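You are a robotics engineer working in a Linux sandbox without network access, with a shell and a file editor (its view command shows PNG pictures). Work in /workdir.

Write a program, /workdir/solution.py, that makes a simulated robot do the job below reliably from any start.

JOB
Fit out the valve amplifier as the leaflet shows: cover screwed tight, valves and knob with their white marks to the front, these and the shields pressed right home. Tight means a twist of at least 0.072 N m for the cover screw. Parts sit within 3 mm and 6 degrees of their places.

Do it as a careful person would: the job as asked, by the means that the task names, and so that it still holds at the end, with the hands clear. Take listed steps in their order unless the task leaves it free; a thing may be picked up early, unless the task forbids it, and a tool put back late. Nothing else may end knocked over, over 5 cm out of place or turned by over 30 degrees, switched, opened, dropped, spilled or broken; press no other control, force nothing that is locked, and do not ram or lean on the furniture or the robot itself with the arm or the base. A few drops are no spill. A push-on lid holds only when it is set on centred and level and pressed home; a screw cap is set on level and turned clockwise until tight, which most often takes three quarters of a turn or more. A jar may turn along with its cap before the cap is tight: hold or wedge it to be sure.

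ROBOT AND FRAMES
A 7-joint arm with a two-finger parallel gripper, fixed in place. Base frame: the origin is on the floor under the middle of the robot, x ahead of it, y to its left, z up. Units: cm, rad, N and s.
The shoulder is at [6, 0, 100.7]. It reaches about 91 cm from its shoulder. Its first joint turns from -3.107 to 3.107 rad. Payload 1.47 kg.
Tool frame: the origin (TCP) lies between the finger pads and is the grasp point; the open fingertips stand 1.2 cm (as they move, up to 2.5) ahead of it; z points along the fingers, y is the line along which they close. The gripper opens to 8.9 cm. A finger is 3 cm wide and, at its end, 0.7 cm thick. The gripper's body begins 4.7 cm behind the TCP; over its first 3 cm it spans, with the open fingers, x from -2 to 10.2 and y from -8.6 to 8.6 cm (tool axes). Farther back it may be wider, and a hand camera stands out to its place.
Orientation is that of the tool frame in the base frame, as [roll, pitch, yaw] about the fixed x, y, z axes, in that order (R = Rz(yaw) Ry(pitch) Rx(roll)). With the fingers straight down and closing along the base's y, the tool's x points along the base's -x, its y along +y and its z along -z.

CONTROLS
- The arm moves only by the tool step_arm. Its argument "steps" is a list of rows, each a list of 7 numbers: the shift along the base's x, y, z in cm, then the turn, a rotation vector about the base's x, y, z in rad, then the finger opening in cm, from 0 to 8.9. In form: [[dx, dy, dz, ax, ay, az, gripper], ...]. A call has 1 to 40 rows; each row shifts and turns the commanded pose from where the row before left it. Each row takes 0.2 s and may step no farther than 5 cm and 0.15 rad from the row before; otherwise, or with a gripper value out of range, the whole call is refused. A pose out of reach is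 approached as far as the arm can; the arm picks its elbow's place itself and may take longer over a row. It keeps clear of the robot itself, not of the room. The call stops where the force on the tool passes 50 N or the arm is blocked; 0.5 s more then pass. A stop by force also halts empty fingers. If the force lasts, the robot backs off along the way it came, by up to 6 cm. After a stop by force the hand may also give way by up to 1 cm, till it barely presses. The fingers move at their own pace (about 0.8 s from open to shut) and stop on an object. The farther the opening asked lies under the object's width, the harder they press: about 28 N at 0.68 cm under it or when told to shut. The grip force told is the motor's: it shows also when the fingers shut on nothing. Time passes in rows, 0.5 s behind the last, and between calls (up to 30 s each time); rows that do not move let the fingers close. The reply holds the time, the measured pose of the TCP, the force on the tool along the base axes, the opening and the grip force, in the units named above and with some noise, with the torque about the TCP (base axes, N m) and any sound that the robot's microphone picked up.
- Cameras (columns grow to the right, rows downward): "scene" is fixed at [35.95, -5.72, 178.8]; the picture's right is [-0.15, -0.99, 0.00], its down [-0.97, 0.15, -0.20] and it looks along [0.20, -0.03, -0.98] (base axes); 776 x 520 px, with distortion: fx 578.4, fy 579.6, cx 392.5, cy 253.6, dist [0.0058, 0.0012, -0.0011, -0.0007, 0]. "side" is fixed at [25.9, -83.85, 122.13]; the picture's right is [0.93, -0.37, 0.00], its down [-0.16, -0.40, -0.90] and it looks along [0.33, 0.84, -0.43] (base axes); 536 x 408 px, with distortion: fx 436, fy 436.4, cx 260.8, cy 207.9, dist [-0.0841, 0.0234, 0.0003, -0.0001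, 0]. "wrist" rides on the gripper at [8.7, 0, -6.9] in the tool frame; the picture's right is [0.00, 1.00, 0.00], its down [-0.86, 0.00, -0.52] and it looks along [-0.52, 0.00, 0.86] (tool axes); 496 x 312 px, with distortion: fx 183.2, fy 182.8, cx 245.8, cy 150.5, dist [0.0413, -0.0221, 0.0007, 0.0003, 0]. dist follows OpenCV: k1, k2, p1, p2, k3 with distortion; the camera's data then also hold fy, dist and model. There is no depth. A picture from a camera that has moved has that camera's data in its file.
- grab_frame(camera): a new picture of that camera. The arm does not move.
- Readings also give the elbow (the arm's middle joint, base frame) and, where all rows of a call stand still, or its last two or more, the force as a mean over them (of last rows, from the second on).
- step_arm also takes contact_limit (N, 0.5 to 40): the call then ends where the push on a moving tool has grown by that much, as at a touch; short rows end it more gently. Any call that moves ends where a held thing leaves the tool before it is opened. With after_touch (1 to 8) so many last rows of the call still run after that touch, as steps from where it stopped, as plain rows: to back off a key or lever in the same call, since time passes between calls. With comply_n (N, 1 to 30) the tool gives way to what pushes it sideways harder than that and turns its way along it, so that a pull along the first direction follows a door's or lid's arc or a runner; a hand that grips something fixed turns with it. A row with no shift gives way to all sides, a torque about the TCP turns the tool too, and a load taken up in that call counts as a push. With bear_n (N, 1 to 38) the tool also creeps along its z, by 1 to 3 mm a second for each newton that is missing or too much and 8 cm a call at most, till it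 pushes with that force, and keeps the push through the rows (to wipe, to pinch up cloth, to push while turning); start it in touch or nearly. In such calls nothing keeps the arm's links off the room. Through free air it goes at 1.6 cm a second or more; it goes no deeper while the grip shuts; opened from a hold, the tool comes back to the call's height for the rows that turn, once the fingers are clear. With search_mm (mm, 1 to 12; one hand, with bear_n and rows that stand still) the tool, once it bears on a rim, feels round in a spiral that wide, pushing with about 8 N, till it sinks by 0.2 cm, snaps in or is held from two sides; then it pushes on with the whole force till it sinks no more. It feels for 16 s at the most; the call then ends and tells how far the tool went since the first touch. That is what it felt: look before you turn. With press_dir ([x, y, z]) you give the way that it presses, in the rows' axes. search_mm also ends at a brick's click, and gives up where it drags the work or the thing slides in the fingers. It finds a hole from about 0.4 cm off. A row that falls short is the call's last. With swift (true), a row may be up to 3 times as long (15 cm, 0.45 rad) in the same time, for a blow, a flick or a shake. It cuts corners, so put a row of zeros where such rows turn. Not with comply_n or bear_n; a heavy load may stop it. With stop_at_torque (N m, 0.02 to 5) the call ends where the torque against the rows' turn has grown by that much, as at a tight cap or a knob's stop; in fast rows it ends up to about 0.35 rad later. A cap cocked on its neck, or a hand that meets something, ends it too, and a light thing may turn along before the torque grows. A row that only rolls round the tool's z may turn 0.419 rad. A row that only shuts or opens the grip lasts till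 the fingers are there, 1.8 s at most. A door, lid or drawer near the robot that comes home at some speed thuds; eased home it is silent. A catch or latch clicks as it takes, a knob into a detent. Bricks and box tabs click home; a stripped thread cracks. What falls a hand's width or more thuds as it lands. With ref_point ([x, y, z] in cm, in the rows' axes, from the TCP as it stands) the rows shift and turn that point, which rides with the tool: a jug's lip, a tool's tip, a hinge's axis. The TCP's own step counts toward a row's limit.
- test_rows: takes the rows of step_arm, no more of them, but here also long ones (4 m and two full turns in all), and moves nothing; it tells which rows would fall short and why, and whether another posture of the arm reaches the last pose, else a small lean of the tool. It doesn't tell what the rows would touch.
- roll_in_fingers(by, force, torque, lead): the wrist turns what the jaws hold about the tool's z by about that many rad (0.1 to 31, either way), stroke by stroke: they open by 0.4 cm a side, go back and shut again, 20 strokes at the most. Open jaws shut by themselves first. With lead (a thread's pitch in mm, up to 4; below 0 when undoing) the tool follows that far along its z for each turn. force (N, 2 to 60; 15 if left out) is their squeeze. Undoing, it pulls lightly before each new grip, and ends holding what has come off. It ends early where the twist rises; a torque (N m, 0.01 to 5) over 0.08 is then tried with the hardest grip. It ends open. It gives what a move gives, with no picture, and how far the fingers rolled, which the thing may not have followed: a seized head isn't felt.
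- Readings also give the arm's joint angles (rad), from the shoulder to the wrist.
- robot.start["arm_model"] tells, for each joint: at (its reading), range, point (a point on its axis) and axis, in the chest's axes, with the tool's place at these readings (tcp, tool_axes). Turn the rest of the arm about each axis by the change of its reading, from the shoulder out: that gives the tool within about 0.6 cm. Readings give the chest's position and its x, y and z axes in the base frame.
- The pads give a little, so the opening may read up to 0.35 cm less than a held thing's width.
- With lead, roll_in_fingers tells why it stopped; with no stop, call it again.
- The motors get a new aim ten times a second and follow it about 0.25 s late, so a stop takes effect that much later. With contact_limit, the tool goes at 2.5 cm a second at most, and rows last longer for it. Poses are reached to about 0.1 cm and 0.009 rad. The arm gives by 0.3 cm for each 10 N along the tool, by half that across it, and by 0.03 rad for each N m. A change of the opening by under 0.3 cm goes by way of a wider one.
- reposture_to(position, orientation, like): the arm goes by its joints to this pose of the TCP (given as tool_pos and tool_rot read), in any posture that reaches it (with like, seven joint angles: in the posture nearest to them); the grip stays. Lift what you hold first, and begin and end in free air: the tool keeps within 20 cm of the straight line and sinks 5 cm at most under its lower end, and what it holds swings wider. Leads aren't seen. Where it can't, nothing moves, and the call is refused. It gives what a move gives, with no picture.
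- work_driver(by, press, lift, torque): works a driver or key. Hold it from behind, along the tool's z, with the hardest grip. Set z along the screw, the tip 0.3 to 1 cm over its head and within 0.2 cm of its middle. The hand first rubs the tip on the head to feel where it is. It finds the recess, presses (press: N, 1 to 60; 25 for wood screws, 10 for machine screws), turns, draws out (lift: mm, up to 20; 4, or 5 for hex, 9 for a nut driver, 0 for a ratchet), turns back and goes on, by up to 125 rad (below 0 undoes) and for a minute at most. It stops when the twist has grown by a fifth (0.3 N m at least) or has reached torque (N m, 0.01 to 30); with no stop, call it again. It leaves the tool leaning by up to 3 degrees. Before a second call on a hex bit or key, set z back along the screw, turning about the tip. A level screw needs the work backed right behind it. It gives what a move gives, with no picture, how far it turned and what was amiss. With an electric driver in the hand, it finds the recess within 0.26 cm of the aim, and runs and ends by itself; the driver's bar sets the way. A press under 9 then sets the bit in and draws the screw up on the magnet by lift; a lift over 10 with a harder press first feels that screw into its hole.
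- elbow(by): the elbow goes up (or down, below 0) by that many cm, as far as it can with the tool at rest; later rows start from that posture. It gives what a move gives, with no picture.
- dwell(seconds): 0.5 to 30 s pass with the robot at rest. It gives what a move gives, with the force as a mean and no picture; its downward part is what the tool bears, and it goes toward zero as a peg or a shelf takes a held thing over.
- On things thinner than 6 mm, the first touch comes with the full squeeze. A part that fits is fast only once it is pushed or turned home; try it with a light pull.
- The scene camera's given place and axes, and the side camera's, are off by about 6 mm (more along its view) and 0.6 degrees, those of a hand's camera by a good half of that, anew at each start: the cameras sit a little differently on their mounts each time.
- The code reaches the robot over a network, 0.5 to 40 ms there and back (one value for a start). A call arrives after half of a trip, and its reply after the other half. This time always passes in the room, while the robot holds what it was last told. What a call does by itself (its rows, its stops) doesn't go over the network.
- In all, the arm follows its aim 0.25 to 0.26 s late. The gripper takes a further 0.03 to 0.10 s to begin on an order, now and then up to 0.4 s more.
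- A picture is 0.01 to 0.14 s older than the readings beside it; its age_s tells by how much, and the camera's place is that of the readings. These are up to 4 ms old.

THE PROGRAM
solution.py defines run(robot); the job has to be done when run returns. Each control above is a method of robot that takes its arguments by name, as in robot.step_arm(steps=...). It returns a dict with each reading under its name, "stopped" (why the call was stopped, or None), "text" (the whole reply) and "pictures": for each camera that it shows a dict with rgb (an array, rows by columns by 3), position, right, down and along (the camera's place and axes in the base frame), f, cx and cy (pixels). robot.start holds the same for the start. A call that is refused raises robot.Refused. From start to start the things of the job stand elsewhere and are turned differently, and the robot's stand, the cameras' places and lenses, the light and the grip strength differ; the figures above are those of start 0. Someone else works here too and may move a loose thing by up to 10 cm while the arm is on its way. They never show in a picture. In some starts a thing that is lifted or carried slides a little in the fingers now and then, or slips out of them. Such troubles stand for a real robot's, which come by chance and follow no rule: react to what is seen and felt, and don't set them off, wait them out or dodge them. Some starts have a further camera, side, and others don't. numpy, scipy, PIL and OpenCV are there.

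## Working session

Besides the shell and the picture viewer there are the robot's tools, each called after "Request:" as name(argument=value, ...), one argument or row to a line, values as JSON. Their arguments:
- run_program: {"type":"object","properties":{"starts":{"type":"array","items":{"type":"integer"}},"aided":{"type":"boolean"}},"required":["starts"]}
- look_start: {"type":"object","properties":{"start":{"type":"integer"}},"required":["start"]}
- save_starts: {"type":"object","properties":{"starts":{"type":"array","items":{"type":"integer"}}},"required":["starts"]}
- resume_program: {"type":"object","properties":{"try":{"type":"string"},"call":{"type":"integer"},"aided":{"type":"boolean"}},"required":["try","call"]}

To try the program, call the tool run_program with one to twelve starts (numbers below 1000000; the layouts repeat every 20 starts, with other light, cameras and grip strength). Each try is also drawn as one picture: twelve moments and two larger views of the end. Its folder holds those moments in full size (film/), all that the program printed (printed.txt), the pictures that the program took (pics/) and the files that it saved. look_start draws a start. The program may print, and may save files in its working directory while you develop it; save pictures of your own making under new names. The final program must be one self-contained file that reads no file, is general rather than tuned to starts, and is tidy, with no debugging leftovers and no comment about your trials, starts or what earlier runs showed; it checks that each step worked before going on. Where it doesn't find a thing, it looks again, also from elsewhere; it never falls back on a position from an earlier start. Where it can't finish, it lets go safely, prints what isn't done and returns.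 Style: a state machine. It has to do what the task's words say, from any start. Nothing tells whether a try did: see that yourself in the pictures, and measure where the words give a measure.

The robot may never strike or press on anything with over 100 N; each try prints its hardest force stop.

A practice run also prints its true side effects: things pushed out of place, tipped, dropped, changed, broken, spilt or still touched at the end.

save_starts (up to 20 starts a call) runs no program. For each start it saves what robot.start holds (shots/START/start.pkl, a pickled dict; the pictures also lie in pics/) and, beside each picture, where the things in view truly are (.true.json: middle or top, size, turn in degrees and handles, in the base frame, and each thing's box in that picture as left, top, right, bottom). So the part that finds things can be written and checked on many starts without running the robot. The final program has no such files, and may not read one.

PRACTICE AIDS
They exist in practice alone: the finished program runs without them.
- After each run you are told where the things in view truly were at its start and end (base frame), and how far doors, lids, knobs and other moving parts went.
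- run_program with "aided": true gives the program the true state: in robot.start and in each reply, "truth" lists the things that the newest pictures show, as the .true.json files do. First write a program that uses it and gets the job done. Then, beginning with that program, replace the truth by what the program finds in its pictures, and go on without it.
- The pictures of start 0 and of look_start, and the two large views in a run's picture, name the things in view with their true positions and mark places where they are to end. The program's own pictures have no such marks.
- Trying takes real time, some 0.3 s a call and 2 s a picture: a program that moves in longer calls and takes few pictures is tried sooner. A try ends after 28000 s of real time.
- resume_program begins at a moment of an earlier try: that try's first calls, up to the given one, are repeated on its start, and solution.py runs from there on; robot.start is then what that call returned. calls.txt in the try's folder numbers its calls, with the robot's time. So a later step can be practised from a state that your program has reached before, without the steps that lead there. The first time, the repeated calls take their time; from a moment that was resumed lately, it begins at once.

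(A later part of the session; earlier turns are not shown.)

```bash
cd /workdir; cat src/c_see.py src/d_fit.py
```

```text
# ----------------------------------------------------------------------------------------------------- vision

GREY, BLACK, WHITE, STEEL = (105, 104, 102), (22, 22, 22), (215, 215, 215), (175, 175, 175)
CREAM, WOOD, GREEN, COPPER = (190, 178, 138), (175, 128, 78), (72, 102, 88), (175, 95, 45)
TO_FEATURES = np.array([[1 / 3, 1 / 3, 1 / 3], [0.8, 0.0, -0.8], [-0.8, 1.6, -0.8]], np.float32)
BLUE, YELLOW = (28, 62, 150), (200, 150, 20)
# Radius and top of a valve's base, and radius and height of the rim of its silvered cap.
VALVE_LOOKS = {'rectifier': (1.53, 4.05, 1.25, 10.5), 'driver': (1.47, 4.05, 1.02, 8.72), 'power': (1.56, 4.1, 1.36, 12.18)}
SLOTS = np.arange(-3, 4) * 0.7


def features(rgb):
    """Log brightness, warmth and greenness: exposure and colour cast only shift them."""
    return cv2.transform(np.log(np.asarray(rgb, np.float32) + 12.0), TO_FEATURES)


class Picture:
    """A camera's picture with its place, which a mount correction (shift and turn in its own axes) amends."""

    def __init__(self, data, place, mount=np.zeros(6), hand=None):
        self.rgb = np.asarray(data['rgb'])
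        self.focal = np.array([data['f'], data.get('fy', data['f'])])
        self.centre = np.array([data['cx'], data['cy']])
        self.dist = np.array(data.get('dist', np.zeros(5)), float)
        self.given = (np.array(place, float), np.array([data['right'], data['down'], data['along']], float).T)
        self.remount(mount)
        self.features = features(self.rgb)
        sharp, mean = (cv2.GaussianBlur(self.rgb.astype(np.float32), (0, 0), blur) for blur in (0.6, 3.0))
        self.slopes = [cv2.transform(cv2.Sobel(sharp, -1, *order, scale=1 / 8) / (mean + 12.0), TO_FEATURES)
                       for order in ((1, 0), (0, 1))]
        self.free = np.ones(self.rgb.shape[:2], np.uint8)
        if hand is not None:
            self.mask_out(*hand)

    def remount(self, mount):
        place, axes = self.given
        self.place = place + axes @ mount[:3]
        self.axes = axes @ Rotation.from_rotvec(mount[3:]).as_matrix()

    def project(self, points, precision=np.float32):
        """Pixels of points; those that the lens cannot show fall outside the picture."""
        local = (np.asarray(points, float) - self.place) @ self.axes
        depth = np.maximum(local[..., 2], 1e-3)
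        x, y = local[..., 0] / depth, local[..., 1] / depth
        r2, (k1, k2, p1, p2) = x * x + y * y, self.dist[:4]
        gain = 1 + r2 * (k1 + k2 * r2)
        pixels = np.stack([x * gain + 2 * p1 * x * y + p2 * (r2 + 2 * x * x),
                           y * gain + p1 * (r2 + 2 * y * y) + 2 * p2 * x * y], -1) * self.focal + self.centre
        return np.where((r2 < 2.9)[..., None], pixels, -50.0).astype(precision)

    def on_level(self, pixel, z):
        """The point at height z that a pixel shows."""
        matrix = np.array([[self.focal[0], 0, self.centre[0]], [0, self.focal[1], self.centre[1]], [0, 0, 1.0]])
        ray = self.axes @ np.r_[cv2.undistortPoints(np.array([[pixel]], float), matrix, self.dist).ravel(), 1.0]
        return self.place + ray * (z - self.place[2]) / ray[2]

    def mask_out(self, centres, radii):
        """Mark what these spheres of the robot hide."""
        for centre, radius in zip(centres, radii):
            sight = unit(centre - self.place)
            side = unit(np.cross(sight, self.axes[:, 1]))
            rim = self.project([centre + radius * (math.cos(a) * side + math.sin(a) * np.cross(sight, side))
                                for a in np.arange(0, 2 * math.pi, 0.4)])
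            rim = rim[rim[:, 0] != -50.0]
            if len(rim) > 2:
                cv2.fillConvexPoly(self.free, np.round(rim).astype(np.int32), 0)

    def sample(self, image, points):
        """Values of an image at points, which are arranged in rows and columns."""
        return cv2.remap(image, self.project(points), None, cv2.INTER_LINEAR)

    def shows(self, points):
        pixels = self.project(np.reshape(points, (1, -1, 3)))
        return cv2.remap(self.free, pixels, None, cv2.INTER_NEAREST).reshape(np.shape(points)[:-1]) > 0

    def plan(self, centre, half, step):
        """The level plane through centre seen from above: columns along x, rows along y; and where it is in view."""
        ticks = np.arange(-round(half / step), round(half / step) + 1) * step
        points = centre + np.stack([*np.meshgrid(ticks, ticks), np.zeros((len(ticks),) * 2)], -1)
        pixels = self.project(points)
        blur = 0.45 * step * self.focal[0] / np.linalg.norm(centre - self.place)
        image = cv2.GaussianBlur(self.features, (0, 0), blur) if blur > 0.5 else self.features
        view, seen = cv2.remap(image, pixels, None, cv2.INTER_LINEAR), cv2.remap(self.free, pixels, None, cv2.INTER_NEAREST) > 0
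        view[~seen] = np.median(view[seen], axis=0) if seen.any() else 0.0
        return view, seen


class Sketch:
    """A small drawing of a thing from above, in its own axes, to be matched with a plan view."""
    FINE = 4

    def __init__(self, half_u, half_v, step, ground):
        self.step, self.count = step, np.array([round(half_u / step), round(half_v / step)])
        columns, rows = (2 * self.count + 1) * self.FINE
        self.canvas = np.full((rows, columns, 3), ground, np.uint8)

    def fill(self, points, colour):
        pixels = (np.asarray(points) / self.step + self.count + 0.5) * self.FINE - 0.5
        cv2.fillConvexPoly(self.canvas, cv2.convexHull(np.round(pixels * 16).astype(np.int32)), colour, cv2.LINE_8, 4)

    def box(self, u, v, half_u, half_v, colour, to=(0.0, 0.0)):
        corners = np.array([(u + a * half_u, v + b * half_v) for a in (-1, 1) for b in (-1, 1)])
        self.fill(np.r_[corners, corners + to], colour)

    def disc(self, u, v, radius, colour, to=(0.0, 0.0)):
        """A disc, drawn out toward another centre where an upright cylinder is seen at a slant."""
        ring = circle(radius, 24)[:, :2] + (u, v)
        self.fill(np.r_[ring, ring + to], colour)

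    def template(self):
        small = cv2.resize(self.canvas, tuple(2 * self.count + 1), interpolation=cv2.INTER_AREA)
        return features(cv2.GaussianBlur(small, (0, 0), 0.6))


def circle(radius, count, z=0.0):
    angles = np.arange(count) * 2 * math.pi / count
    return np.stack([radius * np.cos(angles), radius * np.sin(angles), np.full(count, z)], 1)


def sketch(kind, step, slant, tool=GREY):
    """The template of a kind and the height that it lies at; slant is how things shift per cm of height over it."""
    slant = np.asarray(slant)
    if kind == 'chassis':
        art = Sketch(11.0, 16.0, step, GREY)
        art.box(0, 0, 10, 15, GREEN)
        for place in PLACES:
            if place.kind in VALVES:
                art.disc(place.u, place.v, 1.6, (150, 148, 140) if place.kind == 'driver' else (200, 195, 175))
        for v in (-11.8, 11.8):
            art.box(*(np.array([6.6, v]) + 3 * slant), 3.0, 3.0, BLACK)
        art.box(*(np.array([6.6, 0.0]) + 3 * slant), 2.2, 1.3, COPPER)
        art.box(*(np.array([6.6, 0.0]) + 4 * slant), 1.1, 2.5, (70, 70, 72))
    elif kind == 'rack':
        art = Sketch(11.7, 7.2, step, GREY)
        art.box(0, 0, 10.5, 6, WOOD)
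        for valve, u, v, _ in HOLES[kind]:
            art.disc(u, v, 0.85 * KINDS[valve].radius, (100, 92, 80), slant * (KINDS[valve].height - 3.0))
    elif kind == 'block':
        art = Sketch(4.8, 2.9, step, GREY)
        art.box(0, 0, 3.6, 1.8, WOOD)
    elif kind == 'tool stand':
        art = Sketch(8.7, 8.7, step, GREY)
        art.box(0, 0, 5.25, 3.5, (120, 85, 50), -6.5 * slant)
        art.box(0, 0, 5.25, 3.5, WOOD)
        art.box(*(4.5 * slant), 2.2, 2.2, tool, 13.5 * slant)
    elif kind == 'cover':
        art = Sketch(5.6, 3.4, step, GREY)
        art.box(0, 0, 5, 2.8, CREAM)
        for u in SLOTS:
            art.box(u, 0, 0.15, 1.7, (45, 42, 35))
        for u in (-3.9, 3.9):
            art.disc(u, 0, 0.3, (60, 55, 45))
    elif kind == 'shield':
        art = Sketch(2.7, 2.7, step, GREY)
        art.disc(0, 0, 2.05, STEEL)
        art.disc(0, 0, 0.9, (70, 70, 70))
    else:
        art = Sketch(2.8, 2.8, step, GREY)
        art.disc(0, 0, 1.35, (32, 32, 32), -1.8 * slant)
    return art.template()


SEARCH = {   # plan step, yaw step in degrees, yaw range in degrees
    'chassis': (0.5, 5, 360), 'rack': (0.4, 5, 360), 'block': (0.25, 6, 180), 'tool stand': (0.3, 6, 180),
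    'cover': (0.2, 6, 180), 'shield': (0.2, 1, 1), 'knob': (0.2, 1, 1)}


def search(picture, kind, centre, half, count=3, colour=GREY):
    """The best matches of a kind within half of centre, which gives the height that it stands at."""
    step, turn, span = SEARCH[kind]
    shape = KINDS[kind]
    level = np.asarray(centre, float) + UP * shape.height
    view, seen = picture.plan(level, half + step * math.hypot(*sketch(kind, step, np.zeros(2)).shape[:2]) / 2, step)
    size, middle = view.shape[0], (view.shape[0] - 1) / 2
    slant = (level - picture.place)[:2] / (picture.place[2] - level[2]) * (half < 20)
    found, apart = [], min(0.9 * shape.width, 6.0)
    for yaw in np.radians(np.arange(0, span, turn)):
        axes = rot_z(yaw)[:2, :2]
        to_view = np.c_[axes, middle - axes @ [middle, middle]]
        turned = cv2.warpAffine(view, to_view, (size, size), flags=cv2.INTER_LINEAR | cv2.WARP_INVERSE_MAP,
                                borderMode=cv2.BORDER_REPLICATE)
        template = sketch(kind, step, slant @ axes, colour)
        scores = match(turned, template)
        for _ in range(count):
            _, score, _, (column, row) = cv2.minMaxLoc(scores)
            pixel = to_view @ np.r_[peak(scores, row, column) + (np.array(template.shape[1::-1]) - 1) / 2, 1.0]
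            offset = (pixel - middle) * step
            if np.abs(offset).max() <= half and seen[round(pixel[1]), round(pixel[0])]:
                found.append(Thing(kind, np.asarray(centre, float) + np.r_[offset, 0.0], wrap(yaw), score))
            cv2.circle(scores, (column, row), round(apart / step), -1.0, -1)
    best = []
    for thing in sorted(found, key=lambda t: -t.score):
        if all(math.dist(thing.foot, other.foot) > apart or (span > 180 and abs(wrap(thing.yaw - other.yaw)) > 2.0)
               for other in best):
            best.append(thing)
    return best[:count]


def find_tall_tools(picture, centre, half):
    """The stands of the electric drivers, which show as large blue or yellow patches."""
    step, stands = 0.4, []
    view, seen = picture.plan(centre + UP * 16.0, half, step)
    warmth = view[..., 1] - np.median(view[..., 1])
    for colour, mask in ((BLUE, warmth < -0.55), (YELLOW, (warmth > 0.85) & (view[..., 2] > 0.35))):
        mask = cv2.morphologyEx((mask & seen).astype(np.uint8), cv2.MORPH_OPEN, np.ones((4, 4), np.uint8))
        _, _, stats, middles = cv2.connectedComponentsWithStats(mask)
        for area, middle in zip(stats[1:, cv2.CC_STAT_AREA] * step ** 2, middles[1:]):
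            if 11.0 < area < 110.0:
                near = centre + np.r_[(middle - (len(view) - 1) / 2) * step, 0.0]
                stands += search(picture, 'tool stand', near, 6.0, 1, colour)
    return stands


def match(view, template):
    """Normalised correlation, damped where the view has far less contrast than the template."""
    rows, columns = template.shape[:2]
    centred = template - template.mean((0, 1))
    product = cv2.matchTemplate(view - view.mean((0, 1)), centred, cv2.TM_CCORR)
    mean, square = (cv2.blur(image, (columns, rows), anchor=(0, 0))[:product.shape[0], :product.shape[1]]
                    for image in (view, view * view))
    own = float((centred ** 2).sum(2).mean())
    spread = np.maximum((square - mean * mean).sum(2), 0) + 0.04 * own
    return product / (rows * columns * np.sqrt(spread * own))


def peak(scores, row, column):
    """Column and row of a maximum, to a fraction of a pixel."""
    def vertex(line, at):
        if not 0 < at < len(line) - 1:
            return at
        a, b, c = line[at - 1:at + 2]
        return at + float(np.clip((a - c) / min(2 * (a - 2 * b + c), -1e-9), -0.5, 0.5))
    return np.array([vertex(scores[row], column), vertex(scores[:, column], row)])


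class Outline:
    """The edges of a kind that show from an eye point, as short strokes of three points in the kind's own frame."""

    def __init__(self, kind, eye):
        self.eye, self.facing, self.strokes = eye, math.atan2(eye[1], eye[0]), []
        shape = KINDS.get(kind)
        if kind in ('rack', 'block', 'tool stand'):
            self.box(*shape.half, 0.0, shape.height, 1.2)
        elif kind == 'tall tool':
            self.box(2.1, 2.1, 9.5, shape.height, 1.2)
        elif kind == 'cover':
            self.box(*shape.half, 0.0, shape.height, 1.0)
            for u, side in itertools.product(SLOTS, (-0.15, 0.15)):
                self.line((u + side, -1.5, shape.height), (u + side, 1.5, shape.height), 1.5)
            for u in (-3.9, 3.9):
                self.arc(0.3, shape.height, centre=(u, 0.0))
        elif kind in VALVES:
            radius, top, cap, cap_height = VALVE_LOOKS[kind]
            self.tube(radius, PIN, top)
            self.arc(radius, top, 1.2)
            self.arc(cap, cap_height)
        elif kind == 'shield':
            self.tube(2.07, 0.0, shape.height, 1.5)
            self.arc(2.07, shape.height)
            self.arc(0.9, shape.height)
        elif kind == 'knob':
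            self.tube(shape.radius, 0.0, shape.height)
            self.arc(shape.radius, shape.height, 1.3, back=True)
        elif kind == 'screw':
            self.arc(shape.radius, shape.height - 0.15)
            self.tube(0.2, 0.8, 1.2, 0.4, foot=False)
        elif kind == 'post':
            self.arc(0.55, 0.0)
            self.arc(0.25, 0.0)
        elif kind == 'chassis':
            for name, u, v, w in LANDMARKS:
                self.strokes += [stroke + (u, v, DECK + w) for stroke in Outline(name, eye - (u, v, DECK + w)).strokes]
        else:
            self.socket(kind)

    def socket(self, kind):
        """The pin holes of a socket, or the dots round the knob's shaft, with the white dot in front."""
        if kind == 'dial':
            dots = [(1.85, angle, 0.13) for angle in range(-120, 151, 30)] + [(1.85, 180, 0.25)]
        elif kind == 'small socket':
            dots = [(0.963, angle, 0.22) for angle in (180, 90, -90, 30, -30)] + [(2.4, 180, 0.25)]
        else:
            dots = [(0.8, 44, 0.25), (0.8, -44, 0.25), (0.826, 134, 0.25), (0.826, -134, 0.25), (2.4, 180, 0.25)]
            self.arc(1.6, 0.0)
        for distance, angle, radius in dots:
            self.arc(radius, 0.0, centre=(rot_z(math.radians(angle)) @ [distance, 0, 0])[:2])

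    def add(self, points):
        self.strokes += list(points.reshape(-1, 3, 3))

    def line(self, a, b, step):
        count = 3 * max(1, round(math.dist(a, b) / step))
        self.add(np.asarray(a, float) + np.outer((np.arange(count) + 0.5) / count, np.subtract(b, a)))

    def arc(self, radius, z, span=math.pi, centre=(0.0, 0.0), back=False):
        count = 3 * max(6 if span > 3 else 4, round(2 * span * radius / 0.6))
        angles = self.facing + math.pi * back + span * (2 * (np.arange(count) + 0.5) / count - 1)
        self.add(np.stack([centre[0] + radius * np.cos(angles), centre[1] + radius * np.sin(angles), np.full(count, z)], 1))

    def tube(self, radius, low, high, step=0.6, foot=True):
        edge = math.acos(min(radius / math.hypot(*self.eye[:2]), 1.0))
        for angle in (self.facing - edge, self.facing + edge):
            self.line(rot_z(angle) @ [radius, 0, low], rot_z(angle) @ [radius, 0, high], step)
        if foot:
            self.arc(radius, low, edge)

    def box(self, half_u, half_v, low, high, step):
        corners = np.array([(-half_u, -half_v), (half_u, -half_v), (half_u, half_v), (-half_u, half_v)])
        for a, b in zip(corners, np.roll(corners, -1, 0)):
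            self.line((*a, high), (*b, high), step)
            if (self.eye[:2] - (a + b) / 2) @ unit(a + b) > 1.0:
                self.line((*a, low), (*b, low), step)


# Landmarks on the bare chassis: look, u, v, height over the deck.
LANDMARKS = (('socket', -0.2, 0.0, 0.04), ('socket', -0.4, 11.8, 0.04), ('socket', -0.4, -11.8, 0.04),
             ('small socket', -6.0, 6.8, 0.04), ('small socket', -6.0, -6.8, 0.04), ('dial', -6.6, 0.0, 0.01),
             ('post', 6.6, 3.9, POST), ('post', 6.6, -3.9, POST))


def level_freedoms(shift, turn=0.0):
    """How far a standing thing may be from where it is expected: rows of a shift and a turn."""
    return np.array([[shift, 0, 0, 0, 0, 0], [0, shift, 0, 0, 0, 0], [0, 0, 0, 0, 0, turn]])[:3 if turn else 2]


def fit_outline(picture, kind, foot, axes, freedoms, hidden=None):
    """Move a thing within its freedoms until its edges lie on the picture's: foot, axes and a score from 0 to 1."""
    amounts, score = np.zeros(len(freedoms)), 0.0

    def placed(amount):
        twist = amount @ freedoms
        return foot + twist[:3], Rotation.from_rotvec(twist[3:]).as_matrix() @ axes

    for pixel_step in (1.2, 0.5, 0.2, 0.08):
        at, turned = placed(amounts)
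        own = np.array(Outline(kind, (picture.place - at) @ turned).strokes)
        clear = picture.shows(at + own @ turned.T).all(1)
        if hidden is not None:
            clear &= ~hidden(at + own[:, 1] @ turned.T)
        if clear.sum() < max(6, 0.3 * len(own)):
            return foot, axes, 0.0
        own = own[clear]
        pixels = picture.project(at + own @ turned.T)
        along = unit(pixels[:, 2] - pixels[:, 0])
        moves = np.array([picture.project(a + own @ t.T) - pixels for a, t in map(placed, amounts + 0.1 * np.eye(len(amounts)))]) * 10
        steps = pixel_step / np.maximum(np.abs(moves).max((1, 2, 3)), 1.0)
        counts = np.minimum(np.ceil(1 / steps), 14) if pixel_step > 1 else np.full(len(steps), 3)
        steps = 1 / counts if pixel_step > 1 else steps
        grid = np.array(list(itertools.product(*(np.arange(-n, n + 1) * step for n, step in zip(counts, steps)))))
        trials = (pixels + np.tensordot(grid, moves, 1)).reshape(len(grid), -1, 2).astype(np.float32)
        slope_x, slope_y = (cv2.remap(image, trials, None, cv2.INTER_LINEAR).reshape(len(grid), -1, 3, 3).mean(2)
                            for image in picture.slopes)
        contrast = np.linalg.norm(slope_x * along[:, 1:] - slope_y * along[:, :1], axis=2)
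        scores = (contrast / (contrast + 0.05)).mean(1)
        best = np.argmax(scores - 0.02 * ((amounts + grid) ** 2).sum(1))
        amounts, score = amounts + grid[best], float(scores[best])
    return *placed(amounts), score


def fit_thing(picture, thing, shift, turn=0.0, hidden=None):
    """A standing thing as the picture has it."""
    foot, axes, score = fit_outline(picture, thing.kind, thing.foot, rot_z(thing.yaw), level_freedoms(shift, turn), hidden)
    return replace(thing, foot=foot, yaw=math.atan2(axes[1, 0], axes[0, 0]), score=score)


def find_mark(picture, kind, foot, axes):
    """Direction of the white mark in the part's own frame, and how clearly it stands out."""
    step = math.radians(1.5)
    eye = (picture.place - foot) @ axes
    angles = math.atan2(eye[1], eye[0]) + np.arange(-120, 120) * step
    if kind == 'knob':
        rings, width, span = [(r, KINDS[kind].height) for r in np.linspace(0.65, 1.2, 6)], 16, 120
    else:
        rings, width, span = [(VALVE_LOOKS[kind][0], z) for z in np.linspace(PIN + 0.35, PIN + 1.9, 8)], 10, 42
    own = np.array([np.stack([r * np.cos(angles), r * np.sin(angles), np.full(len(angles), z)], 1) for r, z in rings])
    points = foot + own @ axes.T
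    blue = cv2.GaussianBlur(np.log(picture.rgb[..., 2].astype(np.float32) + 12.0), (0, 0), 0.5)
    rows = picture.sample(blue, points)
    flanks = np.roll(rows, width, 1), np.roll(rows, -width, 1)
    ridge = np.median(np.where(picture.shows(points), rows - np.maximum(*flanks), 0.0), axis=0)
    ridge[np.abs(np.arange(-120, 120)) > span] = 0.0
    best = int(np.argmax(ridge))
    around = np.arange(best - width, best + width + 1)
    profile = rows.mean(0).take(around, mode='wrap')
    profile -= np.linspace(profile[0], profile[-1], len(profile))
    weights = np.maximum(profile - 0.4 * profile.max(), 0) + 1e-9
    return wrap(angles[0] + step * (weights @ around) / weights.sum()), float(ridge[best])


def calibrate(pictures, chassis, mount):
    """Correct the hand camera's mount and the chassis' pose together, from the landmarks in several views."""
    own = np.array([(u, v, DECK + w) for _, u, v, w in LANDMARKS])
    nominal = chassis.foot[2]

    def landmarks(x):
        return x[6:9] + own @ rot_z(x[9]).T

    def misses(x):
        for picture in pictures:
            picture.remount(x[:6])
        predicted = [picture.project(landmarks(x), float) for picture in pictures]
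        return np.r_[np.ravel([predicted[view][index] - pixel for view, index, pixel in seen]),
                     0.3 * x[:3], 15.0 * x[3:6], 1.0 * (x[8] - nominal)]

    x = np.r_[mount, chassis.foot, chassis.yaw]
    for shift in (0.3, 0.15):
        seen = []
        for view, picture in enumerate(pictures):
            picture.remount(x[:6])
            whole = fit_thing(picture, Thing('chassis', x[6:9], x[9]), 3 * shift, 0.1 * shift)
            for index, (name, *_) in enumerate(LANDMARKS):
                found = fit_thing(picture, Thing(name, whole.point(*own[index]), whole.yaw), shift)
                if found.score > 0.45:
                    seen.append((view, index, picture.project(found.foot, float)))
        if len(seen) < 4 * len(pictures):
            raise Trouble('too few landmarks of the chassis are in view')
        result = least_squares(misses, x, loss='soft_l1', f_scale=0.3)
        x = result.x
    return x[:6], Thing('chassis', x[6:9], wrap(x[9]), 1.0), float(np.median(np.abs(result.fun)))


def find_chassis(picture, centre, half):
    """The match whose sockets and posts fit best, or None."""
    fits = [fit_thing(picture, guess, 0.8, 0.07) for guess in search(picture, 'chassis', centre, half, 5)]
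    best = max(fits, key=lambda thing: thing.score, default=None)
    return best if best is not None and best.score > 0.48 else None


def distinct(things):
    """The best-scoring things, less those that overlap a better one."""
    kept = []
    for thing in sorted(things, key=lambda t: -t.score):
        if all(math.dist(thing.foot, other.foot) > 0.8 * KINDS[thing.kind].width for other in kept):
            kept.append(thing)
    return kept
```

```bash
cd /workdir; cat src/e_arm.py
```

```text
# ------------------------------------------------------------------------------------------------ arm and eyes

class Arm:
    """The robot's controls in terms of hand poses. Every move starts from the measured pose."""

    def __init__(self, robot):
        self.robot, self.opening = robot, min(robot.start['finger_gap'], 8.9)
        self.note(robot.start)

    def note(self, reply):
        self.reply, self.gap, self.joints = reply, reply['finger_gap'], np.array(reply['joint angles'])
        self.position = np.array(reply['tool_pos'], float)
        self.axes = Rotation.from_euler('xyz', reply['tool_rot']).as_matrix()

    @property
    def pose(self):
        return np.r_[self.position, math.atan2(self.axes[0, 1], -self.axes[1, 1]), math.atan2(self.axes[2, 0], -self.axes[2, 2])]

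    def at(self, point):
        """Where a point of the tool frame is."""
        return self.position + self.axes @ point

    def step(self, rows, **options):
        """Run rows of shifts and turns; tells whether they all ran."""
        for first in range(0, len(rows), 40):
            steps = [[*map(float, row), float(self.opening)] for row in rows[first:first + 40]]
            self.note(self.robot.step_arm(steps=steps, **options))
            if self.reply['stopped'] or 'out of reach' in self.reply['text']:
                return False
        return True

    def rows_through(self, poses):
        turns = Rotation.from_matrix([self.axes, *tool_axes(poses[:, 3], poses[:, 4])])
        return np.c_[np.diff(np.vstack([self.position, poses[:, :3]]), axis=0), (turns[1:] * turns[:-1].inv()).as_rotvec()]

    def follow(self, poses):
        """Go through the poses of a planned path and come to rest."""
        if not self.step(np.r_[self.rows_through(poses), np.zeros((1, 6))]):
            raise Trouble(f"the arm was stopped on its way: {self.reply['stopped'] or 'out of reach'}")

    def line(self, pose, pace=0.5, touch=None):
        """Go straight to a pose, by pace for each row; tells whether it got there without a touch."""
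        whole = self.rows_through(pose[None])[0]
        count = math.ceil(max(np.linalg.norm(whole[:3]) / pace, np.linalg.norm(whole[3:]) / 0.06, 1))
        return self.step([whole / count] * count, **({'contact_limit': touch} if touch else {}))

    def align(self, pose, point, tolerance=0.05):
        """Nudge the hand until a point of the tool frame lies where it would at this pose.

        The joints move in small jumps, so the tolerance is eased from try to try."""
        axes = tool_axes(*pose[3:])
        for attempt in range(12):
            miss = pose[:3] + axes @ point - self.at(point)
            turn = Rotation.from_matrix(axes @ self.axes.T).as_rotvec()
            turn *= np.linalg.norm(turn) > 0.007 + 0.001 * attempt
            if np.linalg.norm(miss * [1, 1, 0.4]) < tolerance + 0.004 * attempt and not turn.any():
                return
            self.step([(0.6 if attempt else 0.9) * np.r_[miss - np.cross(turn, self.axes @ point), turn]])

    def fingers(self, opening):
        self.opening = max(opening, 0.0)
        self.step(np.zeros((1, 6)))

    def bear(self, force, rows=8, slide=(0.0, 0.0), **options):
        """Press straight down with a force, sliding sideways at first; tells whether something snapped home."""
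        steps = np.zeros((rows, 6))
        steps[:3, :2] = np.divide(slide, 3)
        self.step(steps, bear_n=force, press_dir=DOWN.tolist(), **options)
        return 'snap' in self.reply['text'].partition('heard')[2]

    def roll(self, by, torque, lead):
        """Twirl what stands between the fingers; tells whether the twist reached the torque."""
        self.note(self.robot.roll_in_fingers(by=by, force=15, torque=torque, lead=lead))
        self.opening = self.gap
        return 'rose to the torque' in (self.reply['stopped'] or '')

    def reposture(self, joints):
        """Take the posture nearest to these joint angles, with the tool where it is."""
        self.note(self.robot.reposture_to(position=self.position.tolist(), like=joints.tolist(),
                                          orientation=Rotation.from_matrix(self.axes).as_euler('xyz').tolist()))


class Eyes:
    """Takes pictures and finds the things of the job in them."""

    def __init__(self, robot, arm, world):
        self.robot, self.arm, self.world = robot, arm, world
        self.mount = np.zeros(6)
        self.corrections = {}       # for each fixed camera, its true place and axes

    def hand(self):
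        spheres = hand_spheres(self.arm.gap)
        spheres = spheres[spheres[:, 2] > -6.0]
        data = self.robot.grab_frame(camera='wrist')['pictures']['wrist']
        return Picture(data, self.arm.at(CAMERA_IN_TOOL), self.mount,
                       (self.arm.position + spheres[:, :3] @ self.arm.axes.T, spheres[:, 3] + 0.25))

    def fixed(self, camera):
        links = [np.array(self.arm.reply['elbow']), self.arm.at([0.0, 0.0, -30.0]), self.arm.position]
        centres = np.concatenate([np.linspace(a, b, 10) for a, b in zip(links, links[1:])])
        data = self.robot.grab_frame(camera=camera)['pictures'][camera]
        picture = Picture(data, data['position'], hand=(centres, np.full(len(centres), 6.0)))
        if camera in self.corrections:
            picture.place, picture.axes = self.corrections[camera]
        return picture

    def correct(self, camera, picture):
        """Shift a fixed camera so that it shows the chassis where the hand's camera has measured it."""
        true = self.world.chassis
        seen = find_chassis(picture, true.foot, 5.0)
        if seen is not None:
            freedoms = np.r_[level_freedoms(0.3, 0.02), [np.r_[3.0 * unit(true.foot - picture.place), 0, 0, 0]]]
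            foot, axes, _ = fit_outline(picture, 'chassis', seen.foot, rot_z(seen.yaw), freedoms)
            turn = rot_z(true.yaw) @ axes.T
            self.corrections[camera] = picture.place, picture.axes = true.foot + turn @ (picture.place - foot), turn @ picture.axes

    def hidden(self, picture, held=None):
        """A test of which points of the chassis lie behind its parts, or behind the one in the fingers."""
        things = [self.world.at_home(place) for place in self.world.fitted]
        prisms = np.array([thing.prism() for thing in things + [self.world.chassis]])
        spheres = held.spheres() if held else np.zeros((0, 4))
        centres = self.arm.position + spheres[:, :3] @ self.arm.axes.T

        def behind(points):
            sight = picture.place - points
            rays = points[:, None] + np.arange(0.2, 13.0, 0.8)[:, None] * (sight / sight[:, 2:])[:, None]
            standing = ((prism_gaps(rays, prisms) < 0) & (rays[..., 2, None] < prisms[:, 6])).any((1, 2))
            return standing | (np.linalg.norm(rays[:, :, None] - centres, axis=-1) < spheres[:, 3] + 0.5).any((1, 2))
        return behind

    def take_stock(self, picture, centre, half, close):
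        """Find the loose things round centre and bring the world up to date; returns what was found."""
        centre, fresh = np.r_[centre[:2], self.world.bench], []
        if close:
            stands = [fit_thing(picture, stand, 0.5, 0.08) for stand in self.world.of_kind('tool stand')]
        else:
            stands = [fit_thing(picture, stand, 0.6, 0.1) for stand in find_tall_tools(picture, centre, half) if stand.score > 0.5]
        self.world.merge('tool stand', [stand for stand in stands if stand.score > (0.6 if close else 0.4)], picture)
        for kind in ('rack', 'cover', 'shield', 'block', 'knob'):
            found = []
            for guess in search(picture, kind, centre, half, 5) if self.world.wanted(kind) else ():
                if guess.score > 0.25 and self.world.is_free(guess, fresh):
                    near = [thing for thing in self.world.of_kind(kind) if math.dist(thing.foot, guess.foot) < 6.0]
                    found.append(self.verify(picture, guess, near))
            found = distinct([thing for thing in found if thing.score > 0.5])[:self.world.wanted(kind)]
            self.world.merge(kind, found, picture)
            fresh += found
        return fresh

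    def verify(self, picture, guess, former):
        """Fit a match by its edges, and check it by what only the real thing has."""
        boxy = KINDS[guess.kind].half[0] > 0
        thing = fit_thing(picture, guess, 0.8, 0.1 * boxy)
        if thing.kind == 'rack':
            valves = [fit_thing(picture, valve, 0.3).score for valve in self.world.contents(thing)]
            thing.score = 0.5 * thing.score + 0.5 * np.mean([score for score in valves if score] or [thing.score])
        elif thing.kind == 'knob':
            mark, clarity = find_mark(picture, 'knob', thing.foot, np.eye(3))
            thing.yaw, thing.score = mark, thing.score * (clarity > 0.25)
        elif thing.kind == 'block' and former and abs(wrap(thing.yaw - former[0].yaw)) > math.pi / 2:
            thing.yaw = wrap(thing.yaw + math.pi)
        return thing

    def part(self, picture, thing, shift):
        """Measure a part where it stands, and tell whether its mark shows; None if it is not there."""
        found = fit_thing(picture, thing, shift, 0.1 * (thing.kind == 'cover'))
        if found.score < 0.5:
            return None, False
        mark = self.mark(picture, thing.kind, found.foot, np.eye(3))
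        if mark is not None:
            found.yaw = mark
        return found, mark is not None or thing.kind not in MARKED

    @staticmethod
    def mark(picture, kind, foot, axes):
        if kind not in MARKED:
            return None
        mark, clarity = find_mark(picture, kind, foot, axes)
        return mark if clarity > (0.06 if kind == 'driver' else 0.3) else None

    def held(self, picture, hold):
        """Measure how the part sits in the fingers now."""
        arm = self.arm
        foot, axes = arm.at(hold.foot), arm.axes @ hold.axes()
        across = arm.axes[:, 1]
        freedoms = [np.r_[0.6 * np.cross(across, axes[:, 2]), 0, 0, 0]]
        if hold.kind != 'screw':
            freedoms.append(np.r_[0.8 * axes[:, 2], 0, 0, 0])
        if hold.kind not in ('screw', 'knob'):
            freedoms.append(0.1 * np.r_[np.cross(across, foot - arm.position), across])
        foot, axes, score = fit_outline(picture, hold.kind, foot, axes, np.array(freedoms))
        upright = arm.axes.T @ axes[:, 2]
        seen = Hold(hold.kind, arm.axes.T @ (foot - arm.position), math.atan2(upright[0], -upright[2]), hold.spin)
        seen.spin += self.mark(picture, hold.kind, foot, axes) or 0.0
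        return seen, score
```

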